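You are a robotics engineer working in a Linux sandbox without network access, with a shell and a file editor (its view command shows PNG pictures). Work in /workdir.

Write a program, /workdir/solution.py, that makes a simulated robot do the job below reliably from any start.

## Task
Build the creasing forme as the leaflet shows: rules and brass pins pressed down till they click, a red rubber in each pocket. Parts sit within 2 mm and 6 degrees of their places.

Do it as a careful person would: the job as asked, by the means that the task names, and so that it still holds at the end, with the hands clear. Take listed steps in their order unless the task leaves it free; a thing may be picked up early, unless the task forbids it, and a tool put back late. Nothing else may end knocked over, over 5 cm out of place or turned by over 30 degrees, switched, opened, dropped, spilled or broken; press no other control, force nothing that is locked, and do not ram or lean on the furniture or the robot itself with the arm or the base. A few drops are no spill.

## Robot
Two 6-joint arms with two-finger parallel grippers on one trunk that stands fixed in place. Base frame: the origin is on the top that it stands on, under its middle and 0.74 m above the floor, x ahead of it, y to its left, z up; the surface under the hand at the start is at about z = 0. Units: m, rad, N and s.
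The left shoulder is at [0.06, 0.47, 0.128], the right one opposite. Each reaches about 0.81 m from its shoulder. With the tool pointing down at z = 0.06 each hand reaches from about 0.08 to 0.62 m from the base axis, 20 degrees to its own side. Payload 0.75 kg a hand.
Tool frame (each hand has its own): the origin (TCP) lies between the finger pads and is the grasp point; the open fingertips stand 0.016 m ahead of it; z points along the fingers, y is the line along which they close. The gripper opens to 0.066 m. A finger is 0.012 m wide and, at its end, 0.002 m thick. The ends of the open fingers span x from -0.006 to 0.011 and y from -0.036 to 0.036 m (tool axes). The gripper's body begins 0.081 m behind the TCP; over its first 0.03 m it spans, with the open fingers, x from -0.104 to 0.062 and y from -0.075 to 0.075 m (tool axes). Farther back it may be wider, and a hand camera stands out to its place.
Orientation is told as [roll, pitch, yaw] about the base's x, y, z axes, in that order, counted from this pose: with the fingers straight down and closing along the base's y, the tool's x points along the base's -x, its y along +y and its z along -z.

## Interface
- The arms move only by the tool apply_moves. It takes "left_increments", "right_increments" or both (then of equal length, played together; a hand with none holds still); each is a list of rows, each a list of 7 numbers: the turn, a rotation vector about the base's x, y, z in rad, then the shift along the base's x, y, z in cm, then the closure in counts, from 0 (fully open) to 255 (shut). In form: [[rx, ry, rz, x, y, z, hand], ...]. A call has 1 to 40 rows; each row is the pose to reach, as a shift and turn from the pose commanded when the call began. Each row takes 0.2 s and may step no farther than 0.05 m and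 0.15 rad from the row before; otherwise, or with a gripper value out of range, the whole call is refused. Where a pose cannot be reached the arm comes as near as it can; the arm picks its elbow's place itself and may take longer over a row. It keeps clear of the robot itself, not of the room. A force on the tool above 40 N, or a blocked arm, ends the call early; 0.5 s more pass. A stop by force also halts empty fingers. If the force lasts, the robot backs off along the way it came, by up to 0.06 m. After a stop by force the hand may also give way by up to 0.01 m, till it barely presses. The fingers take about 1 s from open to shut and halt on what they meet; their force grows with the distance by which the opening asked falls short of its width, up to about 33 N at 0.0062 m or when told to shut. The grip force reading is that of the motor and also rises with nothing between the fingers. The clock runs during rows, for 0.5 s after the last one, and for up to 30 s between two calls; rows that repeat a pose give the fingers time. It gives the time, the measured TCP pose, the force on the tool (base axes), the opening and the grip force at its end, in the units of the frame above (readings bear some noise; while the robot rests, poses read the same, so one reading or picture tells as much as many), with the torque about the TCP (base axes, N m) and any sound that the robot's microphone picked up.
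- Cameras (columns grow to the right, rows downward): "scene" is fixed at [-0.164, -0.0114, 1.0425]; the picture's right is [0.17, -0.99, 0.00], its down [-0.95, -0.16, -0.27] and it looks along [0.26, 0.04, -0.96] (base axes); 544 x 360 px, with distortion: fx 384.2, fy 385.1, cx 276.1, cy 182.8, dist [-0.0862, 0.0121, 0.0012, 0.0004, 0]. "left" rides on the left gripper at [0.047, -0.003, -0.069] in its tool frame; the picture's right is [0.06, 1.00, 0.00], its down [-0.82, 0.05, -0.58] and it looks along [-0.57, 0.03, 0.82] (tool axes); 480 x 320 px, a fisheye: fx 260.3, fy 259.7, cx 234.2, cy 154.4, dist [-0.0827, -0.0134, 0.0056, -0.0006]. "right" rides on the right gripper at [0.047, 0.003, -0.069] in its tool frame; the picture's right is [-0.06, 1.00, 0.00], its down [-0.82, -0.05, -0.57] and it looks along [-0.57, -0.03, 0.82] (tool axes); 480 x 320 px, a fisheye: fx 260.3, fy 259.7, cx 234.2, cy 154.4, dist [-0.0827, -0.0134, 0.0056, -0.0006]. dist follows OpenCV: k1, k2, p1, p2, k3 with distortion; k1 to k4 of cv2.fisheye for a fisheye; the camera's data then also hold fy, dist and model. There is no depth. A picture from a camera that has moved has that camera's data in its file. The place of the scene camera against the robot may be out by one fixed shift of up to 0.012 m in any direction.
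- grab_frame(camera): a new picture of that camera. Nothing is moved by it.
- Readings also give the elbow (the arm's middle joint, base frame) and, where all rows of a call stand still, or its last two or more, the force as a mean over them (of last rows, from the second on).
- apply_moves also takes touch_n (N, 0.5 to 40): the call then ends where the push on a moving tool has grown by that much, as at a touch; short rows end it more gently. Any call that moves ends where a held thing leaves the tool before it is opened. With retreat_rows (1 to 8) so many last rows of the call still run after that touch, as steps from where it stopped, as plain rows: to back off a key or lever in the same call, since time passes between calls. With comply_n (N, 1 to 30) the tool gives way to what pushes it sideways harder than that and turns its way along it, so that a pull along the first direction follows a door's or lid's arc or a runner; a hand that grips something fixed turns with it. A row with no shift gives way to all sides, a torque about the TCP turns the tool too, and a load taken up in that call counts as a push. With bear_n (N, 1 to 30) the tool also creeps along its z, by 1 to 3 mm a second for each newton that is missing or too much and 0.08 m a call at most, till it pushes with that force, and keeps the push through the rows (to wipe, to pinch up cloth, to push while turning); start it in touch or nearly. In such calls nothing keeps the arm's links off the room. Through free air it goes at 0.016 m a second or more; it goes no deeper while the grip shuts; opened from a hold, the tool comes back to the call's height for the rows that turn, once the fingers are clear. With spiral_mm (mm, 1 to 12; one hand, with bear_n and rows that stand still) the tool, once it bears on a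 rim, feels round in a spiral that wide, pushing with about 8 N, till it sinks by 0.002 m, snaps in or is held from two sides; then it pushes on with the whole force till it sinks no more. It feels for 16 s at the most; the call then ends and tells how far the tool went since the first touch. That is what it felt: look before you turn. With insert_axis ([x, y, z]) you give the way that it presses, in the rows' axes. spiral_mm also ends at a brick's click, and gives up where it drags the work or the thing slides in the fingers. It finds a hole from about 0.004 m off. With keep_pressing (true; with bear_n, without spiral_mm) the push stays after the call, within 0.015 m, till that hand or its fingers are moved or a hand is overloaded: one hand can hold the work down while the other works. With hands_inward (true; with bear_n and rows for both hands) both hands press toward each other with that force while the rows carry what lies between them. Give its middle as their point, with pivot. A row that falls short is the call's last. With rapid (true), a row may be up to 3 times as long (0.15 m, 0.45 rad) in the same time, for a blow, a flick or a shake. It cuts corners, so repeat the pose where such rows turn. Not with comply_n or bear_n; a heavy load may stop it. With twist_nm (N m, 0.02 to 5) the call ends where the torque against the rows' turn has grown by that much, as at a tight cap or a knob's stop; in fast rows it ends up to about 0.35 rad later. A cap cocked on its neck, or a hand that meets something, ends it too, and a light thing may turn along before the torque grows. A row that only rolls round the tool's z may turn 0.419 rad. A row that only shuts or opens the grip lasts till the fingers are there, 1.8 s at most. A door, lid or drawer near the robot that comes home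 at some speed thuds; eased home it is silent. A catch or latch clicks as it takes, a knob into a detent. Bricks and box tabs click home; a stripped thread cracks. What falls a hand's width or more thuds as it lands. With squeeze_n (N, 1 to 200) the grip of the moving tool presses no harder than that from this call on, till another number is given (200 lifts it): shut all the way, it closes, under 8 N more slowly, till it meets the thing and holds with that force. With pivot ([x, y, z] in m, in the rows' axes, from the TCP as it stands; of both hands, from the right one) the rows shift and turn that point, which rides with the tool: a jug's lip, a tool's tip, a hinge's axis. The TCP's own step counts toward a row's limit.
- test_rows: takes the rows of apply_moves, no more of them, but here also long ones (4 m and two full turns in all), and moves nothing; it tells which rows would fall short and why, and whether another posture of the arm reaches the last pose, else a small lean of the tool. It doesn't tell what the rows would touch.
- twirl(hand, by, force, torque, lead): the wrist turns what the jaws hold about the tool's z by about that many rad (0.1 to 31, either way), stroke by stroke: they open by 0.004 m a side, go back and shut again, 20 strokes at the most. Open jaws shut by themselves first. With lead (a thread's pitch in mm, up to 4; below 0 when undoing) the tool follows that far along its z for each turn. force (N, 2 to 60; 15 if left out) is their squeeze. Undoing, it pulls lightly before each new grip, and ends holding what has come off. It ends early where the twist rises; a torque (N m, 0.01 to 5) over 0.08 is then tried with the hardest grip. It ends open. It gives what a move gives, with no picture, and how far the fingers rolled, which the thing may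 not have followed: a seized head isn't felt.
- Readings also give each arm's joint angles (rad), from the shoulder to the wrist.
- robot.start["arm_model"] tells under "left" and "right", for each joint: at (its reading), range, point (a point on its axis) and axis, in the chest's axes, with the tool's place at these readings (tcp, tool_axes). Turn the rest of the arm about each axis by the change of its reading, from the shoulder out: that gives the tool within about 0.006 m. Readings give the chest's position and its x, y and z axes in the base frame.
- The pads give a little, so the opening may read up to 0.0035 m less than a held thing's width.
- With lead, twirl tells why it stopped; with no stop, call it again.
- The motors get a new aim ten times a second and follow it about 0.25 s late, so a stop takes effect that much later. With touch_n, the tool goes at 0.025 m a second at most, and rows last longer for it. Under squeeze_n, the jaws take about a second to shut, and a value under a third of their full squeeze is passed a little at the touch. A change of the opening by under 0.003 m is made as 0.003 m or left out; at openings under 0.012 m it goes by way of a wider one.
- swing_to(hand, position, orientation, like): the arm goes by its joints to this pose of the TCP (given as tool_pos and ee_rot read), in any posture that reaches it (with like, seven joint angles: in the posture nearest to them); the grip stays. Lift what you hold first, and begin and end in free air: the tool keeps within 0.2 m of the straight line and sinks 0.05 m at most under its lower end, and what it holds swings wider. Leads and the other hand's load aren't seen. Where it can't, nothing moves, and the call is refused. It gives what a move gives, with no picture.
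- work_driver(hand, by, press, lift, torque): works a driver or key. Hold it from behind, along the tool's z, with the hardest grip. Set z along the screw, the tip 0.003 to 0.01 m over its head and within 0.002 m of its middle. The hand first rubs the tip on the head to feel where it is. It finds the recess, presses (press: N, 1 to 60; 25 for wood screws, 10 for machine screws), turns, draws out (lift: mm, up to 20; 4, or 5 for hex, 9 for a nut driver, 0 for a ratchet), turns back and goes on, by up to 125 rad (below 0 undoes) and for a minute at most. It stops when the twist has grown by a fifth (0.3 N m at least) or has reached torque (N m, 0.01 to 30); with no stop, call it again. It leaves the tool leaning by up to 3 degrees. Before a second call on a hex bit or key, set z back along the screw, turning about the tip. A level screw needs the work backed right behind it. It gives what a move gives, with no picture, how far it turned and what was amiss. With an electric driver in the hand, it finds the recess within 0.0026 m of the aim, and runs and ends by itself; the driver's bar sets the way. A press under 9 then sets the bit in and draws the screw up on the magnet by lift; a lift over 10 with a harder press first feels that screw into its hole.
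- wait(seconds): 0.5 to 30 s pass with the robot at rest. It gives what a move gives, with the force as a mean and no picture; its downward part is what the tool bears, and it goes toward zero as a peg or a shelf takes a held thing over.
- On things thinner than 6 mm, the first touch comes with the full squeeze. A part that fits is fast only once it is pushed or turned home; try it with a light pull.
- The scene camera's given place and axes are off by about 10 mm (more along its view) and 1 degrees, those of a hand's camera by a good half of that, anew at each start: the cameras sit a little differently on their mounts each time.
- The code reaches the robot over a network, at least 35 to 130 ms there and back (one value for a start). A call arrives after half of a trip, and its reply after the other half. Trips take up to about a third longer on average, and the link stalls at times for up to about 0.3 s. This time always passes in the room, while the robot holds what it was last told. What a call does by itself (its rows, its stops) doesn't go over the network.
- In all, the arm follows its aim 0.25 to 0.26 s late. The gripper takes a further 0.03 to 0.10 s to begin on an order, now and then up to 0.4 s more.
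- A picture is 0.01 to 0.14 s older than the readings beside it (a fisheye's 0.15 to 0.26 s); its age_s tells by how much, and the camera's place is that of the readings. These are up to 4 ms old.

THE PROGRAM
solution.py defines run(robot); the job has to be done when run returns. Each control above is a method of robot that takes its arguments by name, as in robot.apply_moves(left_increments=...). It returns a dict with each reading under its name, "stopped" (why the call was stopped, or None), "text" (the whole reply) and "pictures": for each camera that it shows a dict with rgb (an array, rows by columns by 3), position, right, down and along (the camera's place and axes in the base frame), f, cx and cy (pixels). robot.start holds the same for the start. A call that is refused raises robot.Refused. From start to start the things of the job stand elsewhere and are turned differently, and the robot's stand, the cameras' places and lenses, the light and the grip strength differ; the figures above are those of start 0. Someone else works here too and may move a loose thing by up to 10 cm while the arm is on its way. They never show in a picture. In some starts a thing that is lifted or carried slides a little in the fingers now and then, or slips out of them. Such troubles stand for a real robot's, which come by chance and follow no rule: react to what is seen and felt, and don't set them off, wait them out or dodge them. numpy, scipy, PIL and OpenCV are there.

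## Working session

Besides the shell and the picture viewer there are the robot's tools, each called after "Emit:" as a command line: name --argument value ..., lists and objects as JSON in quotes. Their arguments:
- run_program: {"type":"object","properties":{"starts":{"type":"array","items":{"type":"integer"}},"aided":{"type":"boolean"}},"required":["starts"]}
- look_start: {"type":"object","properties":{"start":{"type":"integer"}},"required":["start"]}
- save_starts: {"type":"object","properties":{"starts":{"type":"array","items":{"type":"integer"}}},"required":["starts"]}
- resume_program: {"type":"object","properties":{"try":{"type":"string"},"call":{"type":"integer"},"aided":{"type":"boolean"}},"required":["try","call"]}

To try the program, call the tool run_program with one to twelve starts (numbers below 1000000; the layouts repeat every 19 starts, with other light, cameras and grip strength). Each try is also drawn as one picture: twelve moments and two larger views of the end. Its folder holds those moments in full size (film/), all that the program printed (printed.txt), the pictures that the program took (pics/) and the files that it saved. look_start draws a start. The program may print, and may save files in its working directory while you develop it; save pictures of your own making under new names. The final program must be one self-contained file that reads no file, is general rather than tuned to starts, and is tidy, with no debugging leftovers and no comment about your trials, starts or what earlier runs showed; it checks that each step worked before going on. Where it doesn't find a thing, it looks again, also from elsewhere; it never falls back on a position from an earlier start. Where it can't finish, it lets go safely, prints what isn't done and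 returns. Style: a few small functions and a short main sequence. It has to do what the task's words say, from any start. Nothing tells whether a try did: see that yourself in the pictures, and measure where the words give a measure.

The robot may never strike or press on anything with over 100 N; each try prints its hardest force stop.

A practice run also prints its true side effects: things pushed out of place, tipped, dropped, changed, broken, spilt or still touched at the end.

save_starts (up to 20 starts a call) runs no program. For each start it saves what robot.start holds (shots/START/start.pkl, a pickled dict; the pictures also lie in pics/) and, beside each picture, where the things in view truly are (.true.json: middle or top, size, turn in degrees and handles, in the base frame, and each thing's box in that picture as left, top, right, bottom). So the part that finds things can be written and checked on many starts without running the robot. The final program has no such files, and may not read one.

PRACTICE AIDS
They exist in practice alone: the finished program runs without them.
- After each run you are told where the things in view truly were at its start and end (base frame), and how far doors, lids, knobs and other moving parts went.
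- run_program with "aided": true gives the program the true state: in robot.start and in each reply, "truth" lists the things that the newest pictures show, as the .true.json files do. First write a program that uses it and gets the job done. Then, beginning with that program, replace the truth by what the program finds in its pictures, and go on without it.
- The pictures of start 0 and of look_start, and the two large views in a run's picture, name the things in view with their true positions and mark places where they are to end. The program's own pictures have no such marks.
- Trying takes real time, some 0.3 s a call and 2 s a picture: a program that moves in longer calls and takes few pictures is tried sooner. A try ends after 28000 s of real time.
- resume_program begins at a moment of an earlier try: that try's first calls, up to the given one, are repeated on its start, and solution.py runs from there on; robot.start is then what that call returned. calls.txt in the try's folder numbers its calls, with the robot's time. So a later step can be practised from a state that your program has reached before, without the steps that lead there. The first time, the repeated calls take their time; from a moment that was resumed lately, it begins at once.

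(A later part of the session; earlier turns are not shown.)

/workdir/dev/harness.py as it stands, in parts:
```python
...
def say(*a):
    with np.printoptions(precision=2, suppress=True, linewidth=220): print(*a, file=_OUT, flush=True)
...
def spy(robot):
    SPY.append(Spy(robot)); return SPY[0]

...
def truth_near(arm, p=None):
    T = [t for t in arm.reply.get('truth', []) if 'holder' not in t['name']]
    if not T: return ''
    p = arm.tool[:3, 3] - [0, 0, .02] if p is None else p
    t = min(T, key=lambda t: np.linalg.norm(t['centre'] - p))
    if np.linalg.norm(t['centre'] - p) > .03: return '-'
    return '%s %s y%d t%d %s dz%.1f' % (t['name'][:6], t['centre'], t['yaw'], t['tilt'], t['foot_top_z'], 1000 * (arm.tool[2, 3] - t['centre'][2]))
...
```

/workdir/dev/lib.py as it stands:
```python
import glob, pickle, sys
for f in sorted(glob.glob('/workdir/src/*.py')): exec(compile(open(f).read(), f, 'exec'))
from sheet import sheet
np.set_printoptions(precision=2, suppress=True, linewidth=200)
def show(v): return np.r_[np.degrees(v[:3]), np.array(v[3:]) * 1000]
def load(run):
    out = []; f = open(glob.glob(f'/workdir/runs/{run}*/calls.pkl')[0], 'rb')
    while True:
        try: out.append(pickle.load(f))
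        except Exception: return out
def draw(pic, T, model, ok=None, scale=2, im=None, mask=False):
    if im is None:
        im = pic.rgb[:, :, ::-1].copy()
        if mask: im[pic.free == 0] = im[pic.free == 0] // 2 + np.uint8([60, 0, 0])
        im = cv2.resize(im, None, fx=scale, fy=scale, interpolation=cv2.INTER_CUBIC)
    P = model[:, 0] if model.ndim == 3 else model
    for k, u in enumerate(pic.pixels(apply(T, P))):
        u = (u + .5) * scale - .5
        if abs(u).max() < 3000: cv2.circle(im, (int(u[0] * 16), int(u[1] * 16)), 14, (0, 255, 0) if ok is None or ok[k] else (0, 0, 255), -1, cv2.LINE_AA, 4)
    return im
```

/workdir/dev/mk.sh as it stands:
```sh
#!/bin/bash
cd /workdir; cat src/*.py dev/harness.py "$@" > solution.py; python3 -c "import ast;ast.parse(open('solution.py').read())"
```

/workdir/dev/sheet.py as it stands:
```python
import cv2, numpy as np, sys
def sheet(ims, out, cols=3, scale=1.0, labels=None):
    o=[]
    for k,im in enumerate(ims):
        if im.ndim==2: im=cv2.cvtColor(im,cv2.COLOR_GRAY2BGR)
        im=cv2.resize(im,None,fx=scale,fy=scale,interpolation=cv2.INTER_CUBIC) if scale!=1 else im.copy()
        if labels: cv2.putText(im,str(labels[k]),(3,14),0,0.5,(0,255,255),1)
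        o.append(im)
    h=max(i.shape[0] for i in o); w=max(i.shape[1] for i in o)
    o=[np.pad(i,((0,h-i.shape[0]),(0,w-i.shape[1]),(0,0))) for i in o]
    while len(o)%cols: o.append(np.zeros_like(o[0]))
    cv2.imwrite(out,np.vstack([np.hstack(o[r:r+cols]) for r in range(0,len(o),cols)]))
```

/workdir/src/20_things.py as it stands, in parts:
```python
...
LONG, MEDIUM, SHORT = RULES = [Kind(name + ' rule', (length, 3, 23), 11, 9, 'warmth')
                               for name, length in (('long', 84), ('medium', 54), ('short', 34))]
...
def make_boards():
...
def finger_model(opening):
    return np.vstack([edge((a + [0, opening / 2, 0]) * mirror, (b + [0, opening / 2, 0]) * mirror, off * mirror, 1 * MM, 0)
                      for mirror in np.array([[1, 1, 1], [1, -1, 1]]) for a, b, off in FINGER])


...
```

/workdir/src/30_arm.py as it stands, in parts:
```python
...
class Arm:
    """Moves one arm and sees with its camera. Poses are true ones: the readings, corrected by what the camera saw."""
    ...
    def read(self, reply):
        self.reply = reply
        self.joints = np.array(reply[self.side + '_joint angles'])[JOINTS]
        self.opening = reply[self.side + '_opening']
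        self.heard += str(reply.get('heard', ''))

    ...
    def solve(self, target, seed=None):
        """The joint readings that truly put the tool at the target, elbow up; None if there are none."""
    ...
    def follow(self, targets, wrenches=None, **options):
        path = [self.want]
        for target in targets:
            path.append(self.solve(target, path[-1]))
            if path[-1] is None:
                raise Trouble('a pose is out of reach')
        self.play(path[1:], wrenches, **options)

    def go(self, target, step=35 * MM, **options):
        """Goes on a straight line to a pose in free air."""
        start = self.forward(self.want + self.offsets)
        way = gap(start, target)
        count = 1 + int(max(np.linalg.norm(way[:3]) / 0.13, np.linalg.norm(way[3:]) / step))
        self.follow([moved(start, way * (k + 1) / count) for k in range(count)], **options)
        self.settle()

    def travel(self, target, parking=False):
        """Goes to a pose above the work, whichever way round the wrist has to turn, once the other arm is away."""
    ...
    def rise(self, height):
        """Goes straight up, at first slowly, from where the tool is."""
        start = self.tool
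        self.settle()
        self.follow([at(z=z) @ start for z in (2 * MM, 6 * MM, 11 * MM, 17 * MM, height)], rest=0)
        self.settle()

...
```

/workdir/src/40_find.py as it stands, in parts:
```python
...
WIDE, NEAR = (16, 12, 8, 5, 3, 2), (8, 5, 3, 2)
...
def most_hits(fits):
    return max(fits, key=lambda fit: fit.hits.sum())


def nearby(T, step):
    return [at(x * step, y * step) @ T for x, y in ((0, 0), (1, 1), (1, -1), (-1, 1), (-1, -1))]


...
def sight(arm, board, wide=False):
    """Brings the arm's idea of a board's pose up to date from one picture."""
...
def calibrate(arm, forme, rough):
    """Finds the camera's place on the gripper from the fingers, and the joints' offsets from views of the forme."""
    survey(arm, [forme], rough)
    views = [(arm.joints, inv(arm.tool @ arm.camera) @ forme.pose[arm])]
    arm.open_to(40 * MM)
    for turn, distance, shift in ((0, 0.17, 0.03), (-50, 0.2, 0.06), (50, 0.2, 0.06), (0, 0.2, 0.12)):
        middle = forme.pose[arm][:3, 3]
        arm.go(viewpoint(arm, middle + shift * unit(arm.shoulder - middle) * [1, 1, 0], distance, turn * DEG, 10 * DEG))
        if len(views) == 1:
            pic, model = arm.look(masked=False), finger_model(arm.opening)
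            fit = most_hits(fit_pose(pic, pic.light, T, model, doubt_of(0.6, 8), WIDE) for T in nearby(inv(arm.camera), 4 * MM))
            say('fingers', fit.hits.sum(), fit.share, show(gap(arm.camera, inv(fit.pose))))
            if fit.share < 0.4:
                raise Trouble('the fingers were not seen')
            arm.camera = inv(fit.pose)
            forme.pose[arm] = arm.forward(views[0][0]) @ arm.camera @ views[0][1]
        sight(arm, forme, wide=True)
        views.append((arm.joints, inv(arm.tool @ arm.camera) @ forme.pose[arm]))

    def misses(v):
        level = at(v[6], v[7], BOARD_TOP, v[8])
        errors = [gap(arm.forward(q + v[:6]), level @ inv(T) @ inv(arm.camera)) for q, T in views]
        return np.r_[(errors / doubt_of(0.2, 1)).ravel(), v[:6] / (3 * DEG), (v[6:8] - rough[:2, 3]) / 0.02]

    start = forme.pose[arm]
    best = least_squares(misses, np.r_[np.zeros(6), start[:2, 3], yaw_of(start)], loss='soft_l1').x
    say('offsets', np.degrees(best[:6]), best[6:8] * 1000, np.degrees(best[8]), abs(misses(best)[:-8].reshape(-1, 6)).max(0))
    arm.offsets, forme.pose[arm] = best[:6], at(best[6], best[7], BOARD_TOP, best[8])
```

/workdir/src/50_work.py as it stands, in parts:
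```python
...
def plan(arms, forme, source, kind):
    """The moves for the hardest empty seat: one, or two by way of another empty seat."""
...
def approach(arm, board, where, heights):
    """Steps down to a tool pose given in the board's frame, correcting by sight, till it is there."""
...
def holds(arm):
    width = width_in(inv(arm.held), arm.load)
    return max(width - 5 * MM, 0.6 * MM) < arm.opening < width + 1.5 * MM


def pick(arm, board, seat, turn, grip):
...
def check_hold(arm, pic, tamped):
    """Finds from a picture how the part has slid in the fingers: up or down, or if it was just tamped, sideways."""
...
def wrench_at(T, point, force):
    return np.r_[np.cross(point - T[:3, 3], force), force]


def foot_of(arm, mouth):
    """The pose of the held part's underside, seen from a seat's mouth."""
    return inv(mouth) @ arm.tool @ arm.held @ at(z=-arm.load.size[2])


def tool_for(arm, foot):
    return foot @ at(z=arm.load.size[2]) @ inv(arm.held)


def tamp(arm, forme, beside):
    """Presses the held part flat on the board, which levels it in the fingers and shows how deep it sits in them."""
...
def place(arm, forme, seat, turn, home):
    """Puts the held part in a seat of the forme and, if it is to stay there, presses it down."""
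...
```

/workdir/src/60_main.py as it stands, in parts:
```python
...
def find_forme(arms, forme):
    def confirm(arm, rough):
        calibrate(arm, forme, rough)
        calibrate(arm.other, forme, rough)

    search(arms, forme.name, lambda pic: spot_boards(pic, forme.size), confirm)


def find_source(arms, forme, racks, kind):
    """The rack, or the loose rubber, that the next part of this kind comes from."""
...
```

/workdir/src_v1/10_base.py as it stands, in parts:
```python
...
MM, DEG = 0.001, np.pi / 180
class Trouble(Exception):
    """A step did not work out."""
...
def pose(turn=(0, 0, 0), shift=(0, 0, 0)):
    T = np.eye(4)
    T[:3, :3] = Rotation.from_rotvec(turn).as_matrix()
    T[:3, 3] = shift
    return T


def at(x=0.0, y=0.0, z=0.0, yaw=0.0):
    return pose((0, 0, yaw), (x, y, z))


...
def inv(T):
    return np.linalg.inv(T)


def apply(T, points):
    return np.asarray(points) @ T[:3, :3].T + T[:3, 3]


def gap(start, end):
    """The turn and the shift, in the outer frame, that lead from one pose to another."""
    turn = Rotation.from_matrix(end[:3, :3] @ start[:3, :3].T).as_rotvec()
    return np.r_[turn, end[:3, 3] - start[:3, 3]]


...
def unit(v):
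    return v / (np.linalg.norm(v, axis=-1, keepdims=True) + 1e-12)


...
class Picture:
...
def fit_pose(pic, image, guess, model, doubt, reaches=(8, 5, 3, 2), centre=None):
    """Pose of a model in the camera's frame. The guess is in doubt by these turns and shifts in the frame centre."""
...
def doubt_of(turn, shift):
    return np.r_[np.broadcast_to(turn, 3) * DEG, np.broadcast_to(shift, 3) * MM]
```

View /workdir/v/a.png

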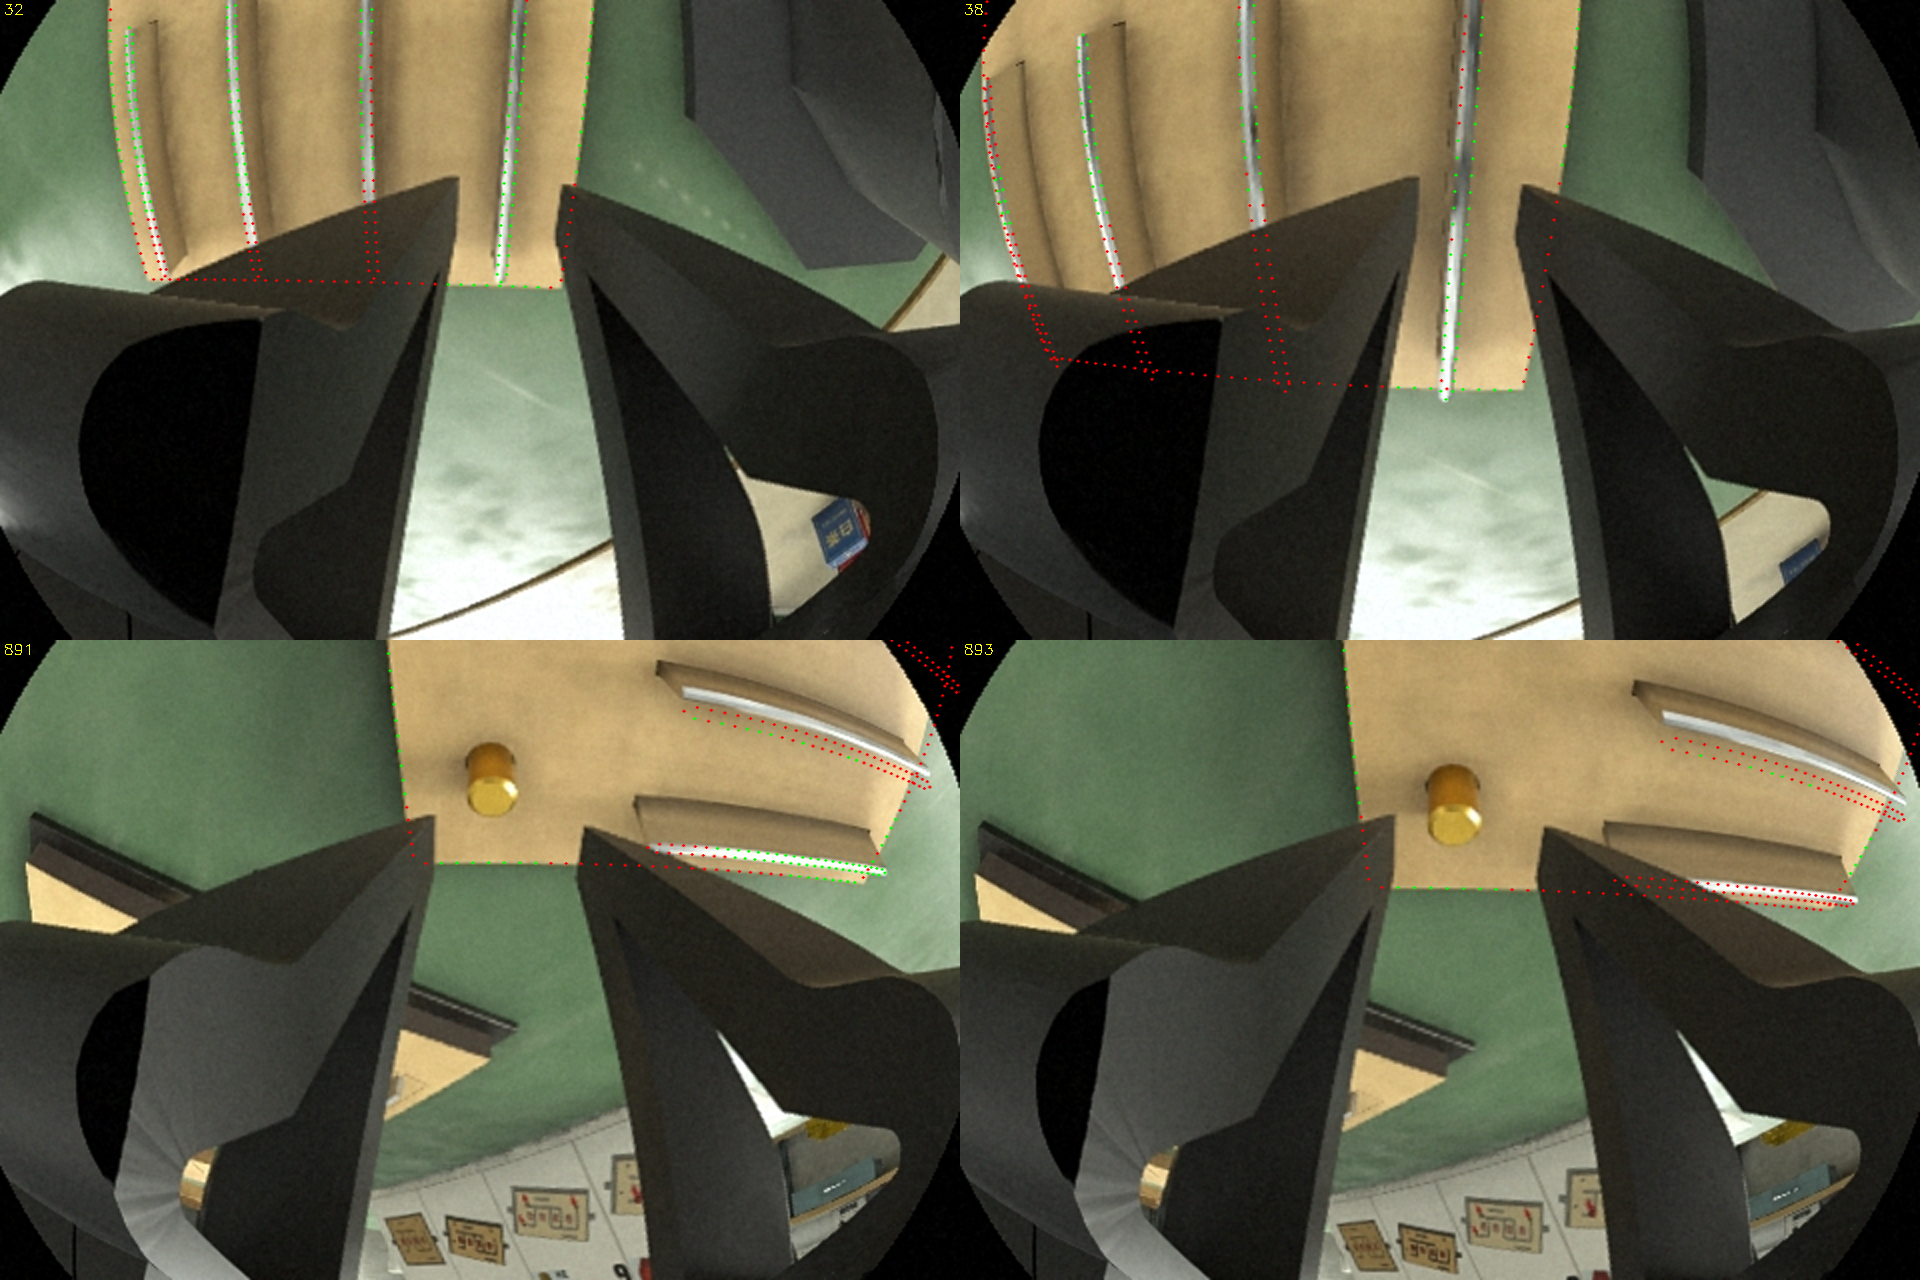

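```bash
cd /workdir && cat > dev/fing.py <<'EOF'
import sys; sys.path.insert(0,'/workdir/dev')
from lib import *
ims=[];lab=[]
for run in sys.argv[1:]:
    L=[x for x in load(run) if x[0]!='note']
    class R: start=L[0][2]
    for s in ('left','right'):
        a=Arm(R,s); seen=0
        for i,(n,k,r) in enumerate(L[1:40],1):
            if n=='apply_moves' and s+'_increments' in k: op=r[s+'_opening']
            if n=='grab_frame' and k['camera']==s:
                seen+=1
                if seen==2:
                    pic=Picture(r['pictures'][s]); m=finger_model(op)
                    fits=[fit_pose(pic,pic.light,T,m,doubt_of(.6,8),WIDE) for T in nearby(inv(a.camera),4*MM)]
                    fit=most_hits(fits); print(run,s,op,pic.focal,pic.centre,[(int(f.hits.sum())) for f in fits],show(gap(a.camera,inv(fit.pose))),'cam',inv(fit.pose)[:3,3]*1000,'given',a.camera[:3,3]*1000)
                    ims.append(draw(pic,fit.pose,m,fit.hits,2)[120:640,180:780]); lab.append(run+s)
sheet(ims,'/workdir/v/a.png',3,1,lab)
EOF
python3 dev/fing.py 024_start1 024_start3 024_start8
```

```text
024_start1 left 0.04 [260.3 259.7] [234.2 154.4] [61, 51, 117, 75, 92] [ 0.02  0.18  1.1  -8.45 -2.86 -5.13] cam [ 38.64  -6.29 -73.54] given [ 47.09  -3.43 -68.41]
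024_start1 right 0.04 [260.3 259.7] [234.2 154.4] [170, 71, 170, 60, 118] [ 0.35  0.03 -0.22 -7.42 -2.04  3.1 ] cam [ 39.76   1.43 -65.25] given [ 47.17   3.47 -68.35]
024_start3 left 0.04 [260.3 259.7] [234.2 154.4] [174, 55, 174, 174, 174] [-0.51  0.06 -0.58 -6.76  1.    2.84] cam [ 40.03  -1.19 -65.4 ] given [ 46.8   -2.19 -68.24]
024_start3 right 0.04 [260.3 259.7] [234.2 154.4] [170, 64, 166, 89, 170] [-0.15 -0.16  0.1  -6.19  1.52  4.6 ] cam [ 40.65   3.08 -62.93] given [ 46.84   1.56 -67.52]
024_start8 left 0.04 [260.3 259.7] [234.2 154.4] [175, 89, 97, 175, 175] [-0.81 -0.29 -0.28  0.46  2.5  -5.28] cam [ 47.49  -0.46 -73.04] given [ 47.02  -2.96 -67.76]
024_start8 right 0.04 [260.3 259.7] [234.2 154.4] [80, 57, 91, 85, 163] [ 0.59  0.1  -0.1  -7.42  6.13  7.45] cam [ 39.62   9.46 -60.57] given [ 47.04   3.33 -68.02]
```

View /workdir/v/a.png

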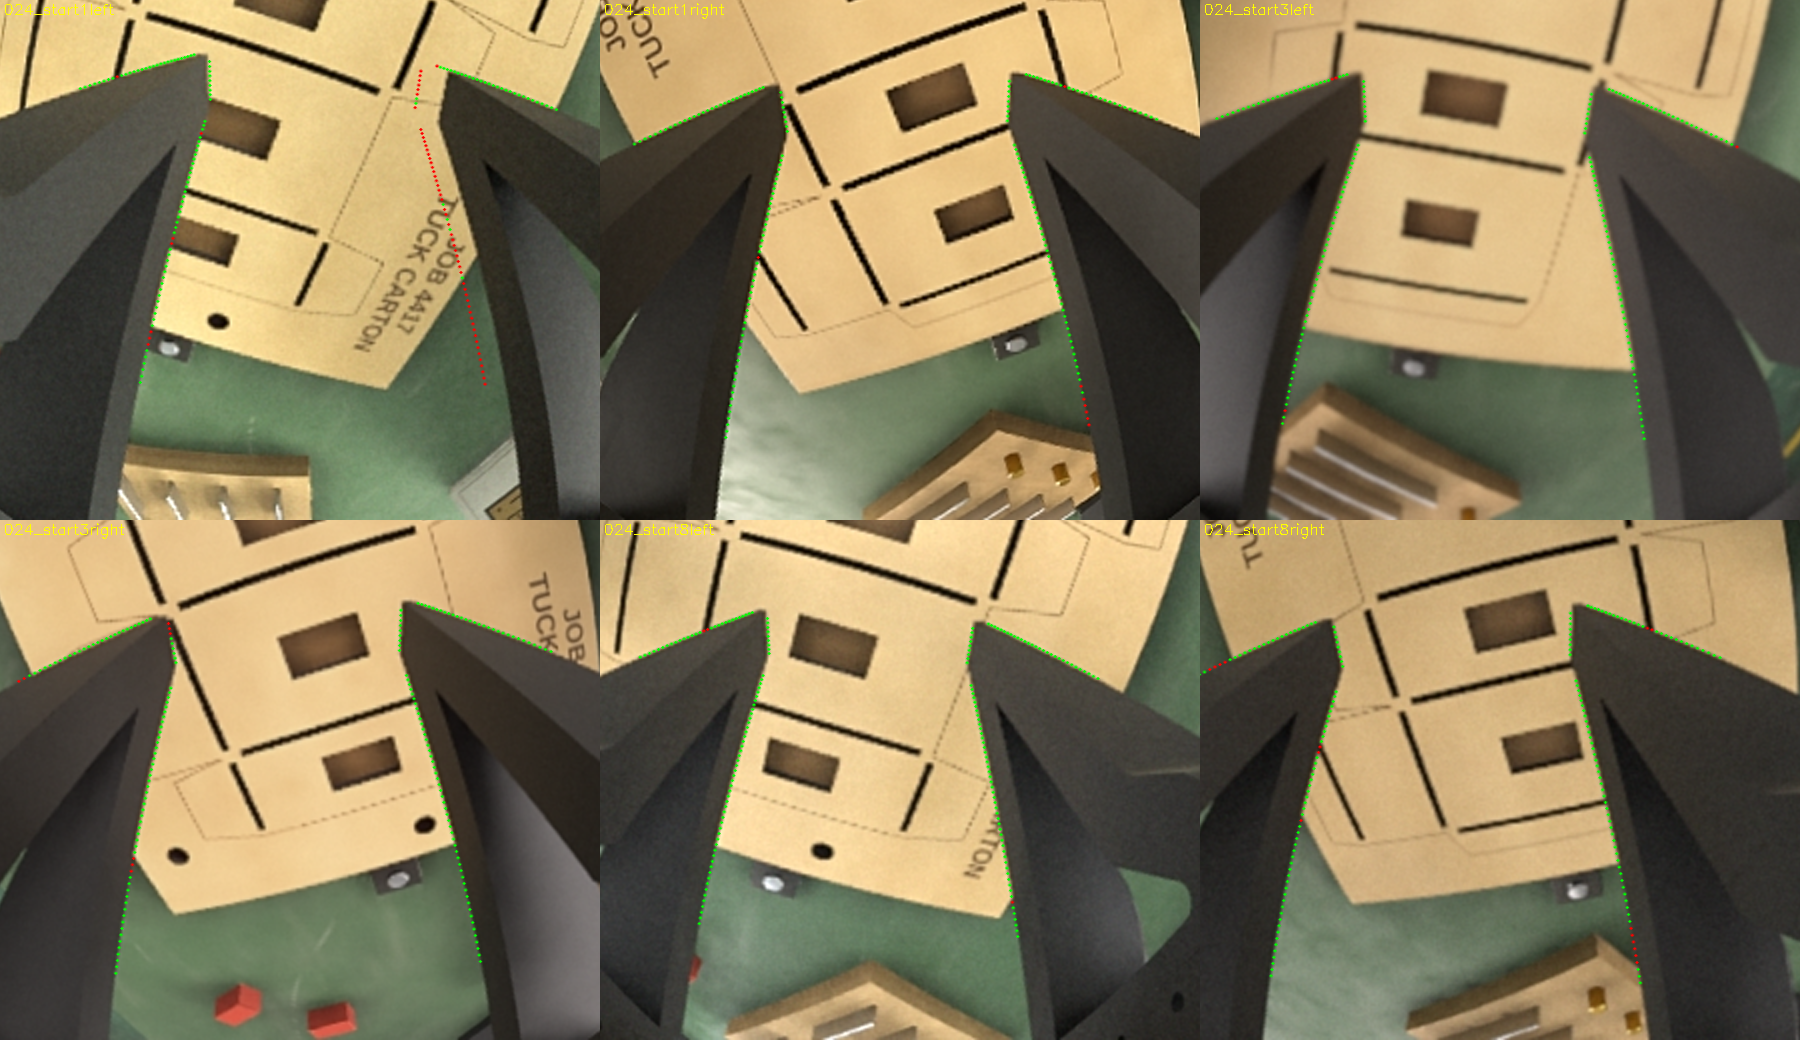

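```bash
cd /workdir && python3 - <<'EOF'
p='src/40_find.py'; s=open(p).read()
s=s.replace("fit = most_hits(fit_pose(pic, pic.light, T, model, doubt_of(0.6, 8), WIDE) for T in nearby(inv(arm.camera), 4 * MM))",
"""guesses = [at(*shift) @ inv(arm.camera) for shift in product(np.array([-10, -5, 0, 5, 10]) * MM, repeat=2) for shift in
                       ((*shift, -6 * MM), (*shift, 6 * MM))]
            fit = most_hits(fit_pose(pic, pic.light, T, model, doubt_of(0.6, 8), WIDE) for T in guesses)""")
s=s.replace("""[at(*shift) @ inv(arm.camera) for shift in product(np.array([-10, -5, 0, 5, 10]) * MM, repeat=2) for shift in
                       ((*shift, -6 * MM), (*shift, 6 * MM))]""","[at(x * MM, y * MM, z * MM) @ inv(arm.camera) for x, y in product(range(-10, 11, 5), repeat=2) for z in (-7, 0, 7)]")
s=s.replace("if fit.share < 0.4:\n                raise Trouble('the fingers","if fit.share < 0.78:\n                raise Trouble('the fingers")
open(p,'w').write(s)
p='dev/fing.py'; s=open(p).read()
s=s.replace("for T in nearby(inv(a.camera),4*MM)]","for T in [at(x * MM, y * MM, z * MM) @ inv(a.camera) for x, y in product(range(-10, 11, 5), repeat=2) for z in (-7, 0, 7)]]").replace("[(int(f.hits.sum())) for f in fits]","fit.hits.sum(), sum(f.hits.sum()>.95*fit.hits.sum() for f in fits)")
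open(p,'w').write(s)
EOF
time python3 dev/fing.py 024_start1 024_start3 024_start8
cat > dev/e15.py <<'EOF'
STAGES = [np.array(s) for s in (
 [(-3, -1.5, 2, 1, 1, 0, 0, 0), (-3, -1.5, 0, 1, 1, 0, 0, 0), (-3, -1.3, -1.3, 1, 1, 0, 0, -0.4), (-3, -0.6, -1.8, 1, 1, 0, 0.3, -0.8), (-3, 0.2, -2, 1, 1, 0, 0.7, -1), (-3, 0.8, -2, 1, 1, 0, 1.0, -1)],
 [(-3, 1, -2.2, .75, 1, 0, 1.1, -1), (-3, 1, -2.4, .5, 1, 0, 1.1, -1), (-3, 1, -2.7, .3, 1, 0, 1.0, -1), (-3, .7, -3.0, .15, 1, 0, .7, -.8), (-3, .3, -3.3, 0, 1, 0, .3, -.6)],
 [(-1.5, 0, -3.5, 0, 1, .3, 0, -.3), (0, 0, -3.5, 0, 1, .8, 0, -.3), (1.2, 0, -3.5, 0, 1, 1.2, 0, -.3)],
 [(1.4, 0, -3.5, 0, .7, 1.3, 0, -.3), (1.4, 0, -3.7, 0, .45, 1.3, 0, -.5), (1.2, 0, -4.0, 0, .2, 1.2, 0, -.8), (0.5, 0, -5.0, 0, 0, .5, 0, -1.2)])]
def trial(arm, forme, mouth, way, roll):
    kind = arm.load; frame = forme.pose[arm] @ mouth
    rad = unit((frame[:3, 3] - arm.shoulder) * [1, 1, 0]) @ frame[:3, :2]
    signs = np.r_[np.where(rad > 0, 1, -1) * way, 1]
    corner = kind.size / 2 * signs * [1, 1, 0]; pitch = {LONG: 5, MEDIUM: 7, SHORT: 10}[kind]
    def where(step):
        return tool_for(arm, mouth @ pose((0, signs[0] * pitch * DEG * step[4], 0), corner + step[:3] * signs * MM) @ pose((-signs[1] * roll * DEG * step[3], 0, 0)) @ at(*-corner))
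    q = arm.solve(at(z=12 * MM) @ forme.pose[arm] @ where(STAGES[0][0]), arm.want)
    if q is None or q[2] < 0.8: return
    q2 = arm.joints[2]
    miss = approach(arm, forme, where(STAGES[0][0]), (12, 6, 1.5))
    out = []
    for stage in STAGES:
        frame = forme.pose[arm] @ mouth; Ts = [forme.pose[arm] @ where(s) for s in stage]
        arm.follow(Ts, [wrench_at(T, apply(frame, corner * s[3:5].max()), frame[:3, :3] @ (s[5:] * signs)) for T, s in zip(Ts, stage)])
        sight(arm, forme)
        c = (apply(foot_of(arm, forme.pose[arm] @ mouth), corner) - corner) * signs * 1000
        t = truth_near(arm).split(' t')
        out.append('%5.1f %4.1f %4.1f t%-2s' % (*c, t[1].split()[0] if len(t) > 1 else '?'))
        if abs(c[1]) > 2.5 or c[0] > 4: break
    ok = len(out) == 4 and c[2] < -2.5 and abs(c[0]) < 1.8
    say('T', 'OK' if ok else 'XX', kind.name[0], 'r%d' % roll, 'way %2d %2d' % tuple(way), 'rad %.1f' % abs(rad[1]), 'q %.1f' % q2, 'mz %4.1f' % (miss[5] * 1000), ' | '.join(out))
def run(robot):
    robot = spy(robot)
    arms = [Arm(robot, side) for side in ('left', 'right')]
    arms[0].other, arms[1].other = arms[::-1]
    forme, racks = make_boards()
    find_forme(arms, forme)
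    for kind in RULES:
        m = plan(arms, forme, find_source(arms, forme, racks, kind), kind)[0]; arm = m.arm
        pick(arm, m.source, m.seat, m.turn, m.grip)
        seat, turn = m.target, m.target_turn
        mouth = seat.pose @ at(yaw=turn)
        aside = at(y=3 * MM * np.sign(mouth[:3, 3] @ mouth[:3, 1] + 1e-6)); above = mouth @ aside @ aside @ aside @ at(z=22 * MM)
        arm.travel(forme.pose[arm] @ tool_for(arm, above @ at(z=13 * MM)))
        check_hold(arm, sight(arm, forme, wide=True), False)
        for roll in (18, 12):
            for way in ((-1, -1), (1, 1), (1, -1), (-1, 1)):
                try:
                    arm.go(forme.pose[arm] @ tool_for(arm, above)); sight(arm, forme)
                    tamp(arm, forme, mouth @ aside); arm.rise(22 * MM)
                    arm.go(forme.pose[arm] @ tool_for(arm, above))
                    check_hold(arm, sight(arm, forme), True)
                    trial(arm, forme, mouth, np.array(way), roll)
                except Trouble as trouble:
                    say('T !!', kind.name[0], roll, way, trouble)
                    if not holds(arm): return
                arm.rise(28 * MM)
        place(arm, forme, seat, turn, True)
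EOF
dev/mk.sh dev/e15.py
```

```text
024_start1 left 0.04 [260.3 259.7] [234.2 154.4] 161 9 [  0.07  -0.12   0.12 -11.6   -4.86   5.89] cam [ 35.49  -8.29 -62.51] given [ 47.09  -3.43 -68.41]
024_start1 right 0.04 [260.3 259.7] [234.2 154.4] 170 19 [ 0.35  0.02 -0.22 -7.41 -2.05  3.11] cam [ 39.77   1.43 -65.23] given [ 47.17   3.47 -68.35]
024_start3 left 0.04 [260.3 259.7] [234.2 154.4] 174 23 [-0.51  0.05 -0.58 -6.76  1.    2.85] cam [ 40.04  -1.19 -65.38] given [ 46.8   -2.19 -68.24]
024_start3 right 0.04 [260.3 259.7] [234.2 154.4] 170 14 [-0.16 -0.17  0.1  -6.18  1.52  4.61] cam [ 40.66   3.08 -62.91] given [ 46.84   1.56 -67.52]
024_start8 left 0.04 [260.3 259.7] [234.2 154.4] 175 23 [-0.81 -0.29 -0.27  0.46  2.51 -5.26] cam [ 47.49  -0.45 -73.02] given [ 47.02  -2.96 -67.76]
024_start8 right 0.04 [260.3 259.7] [234.2 154.4] 163 14 [ 0.59  0.09 -0.1  -7.42  6.12  7.45] cam [ 39.62   9.45 -60.57] given [ 47.04   3.33 -68.02]
real	0m7.382s
user	0m6.206s
sys	0m0.659s
```

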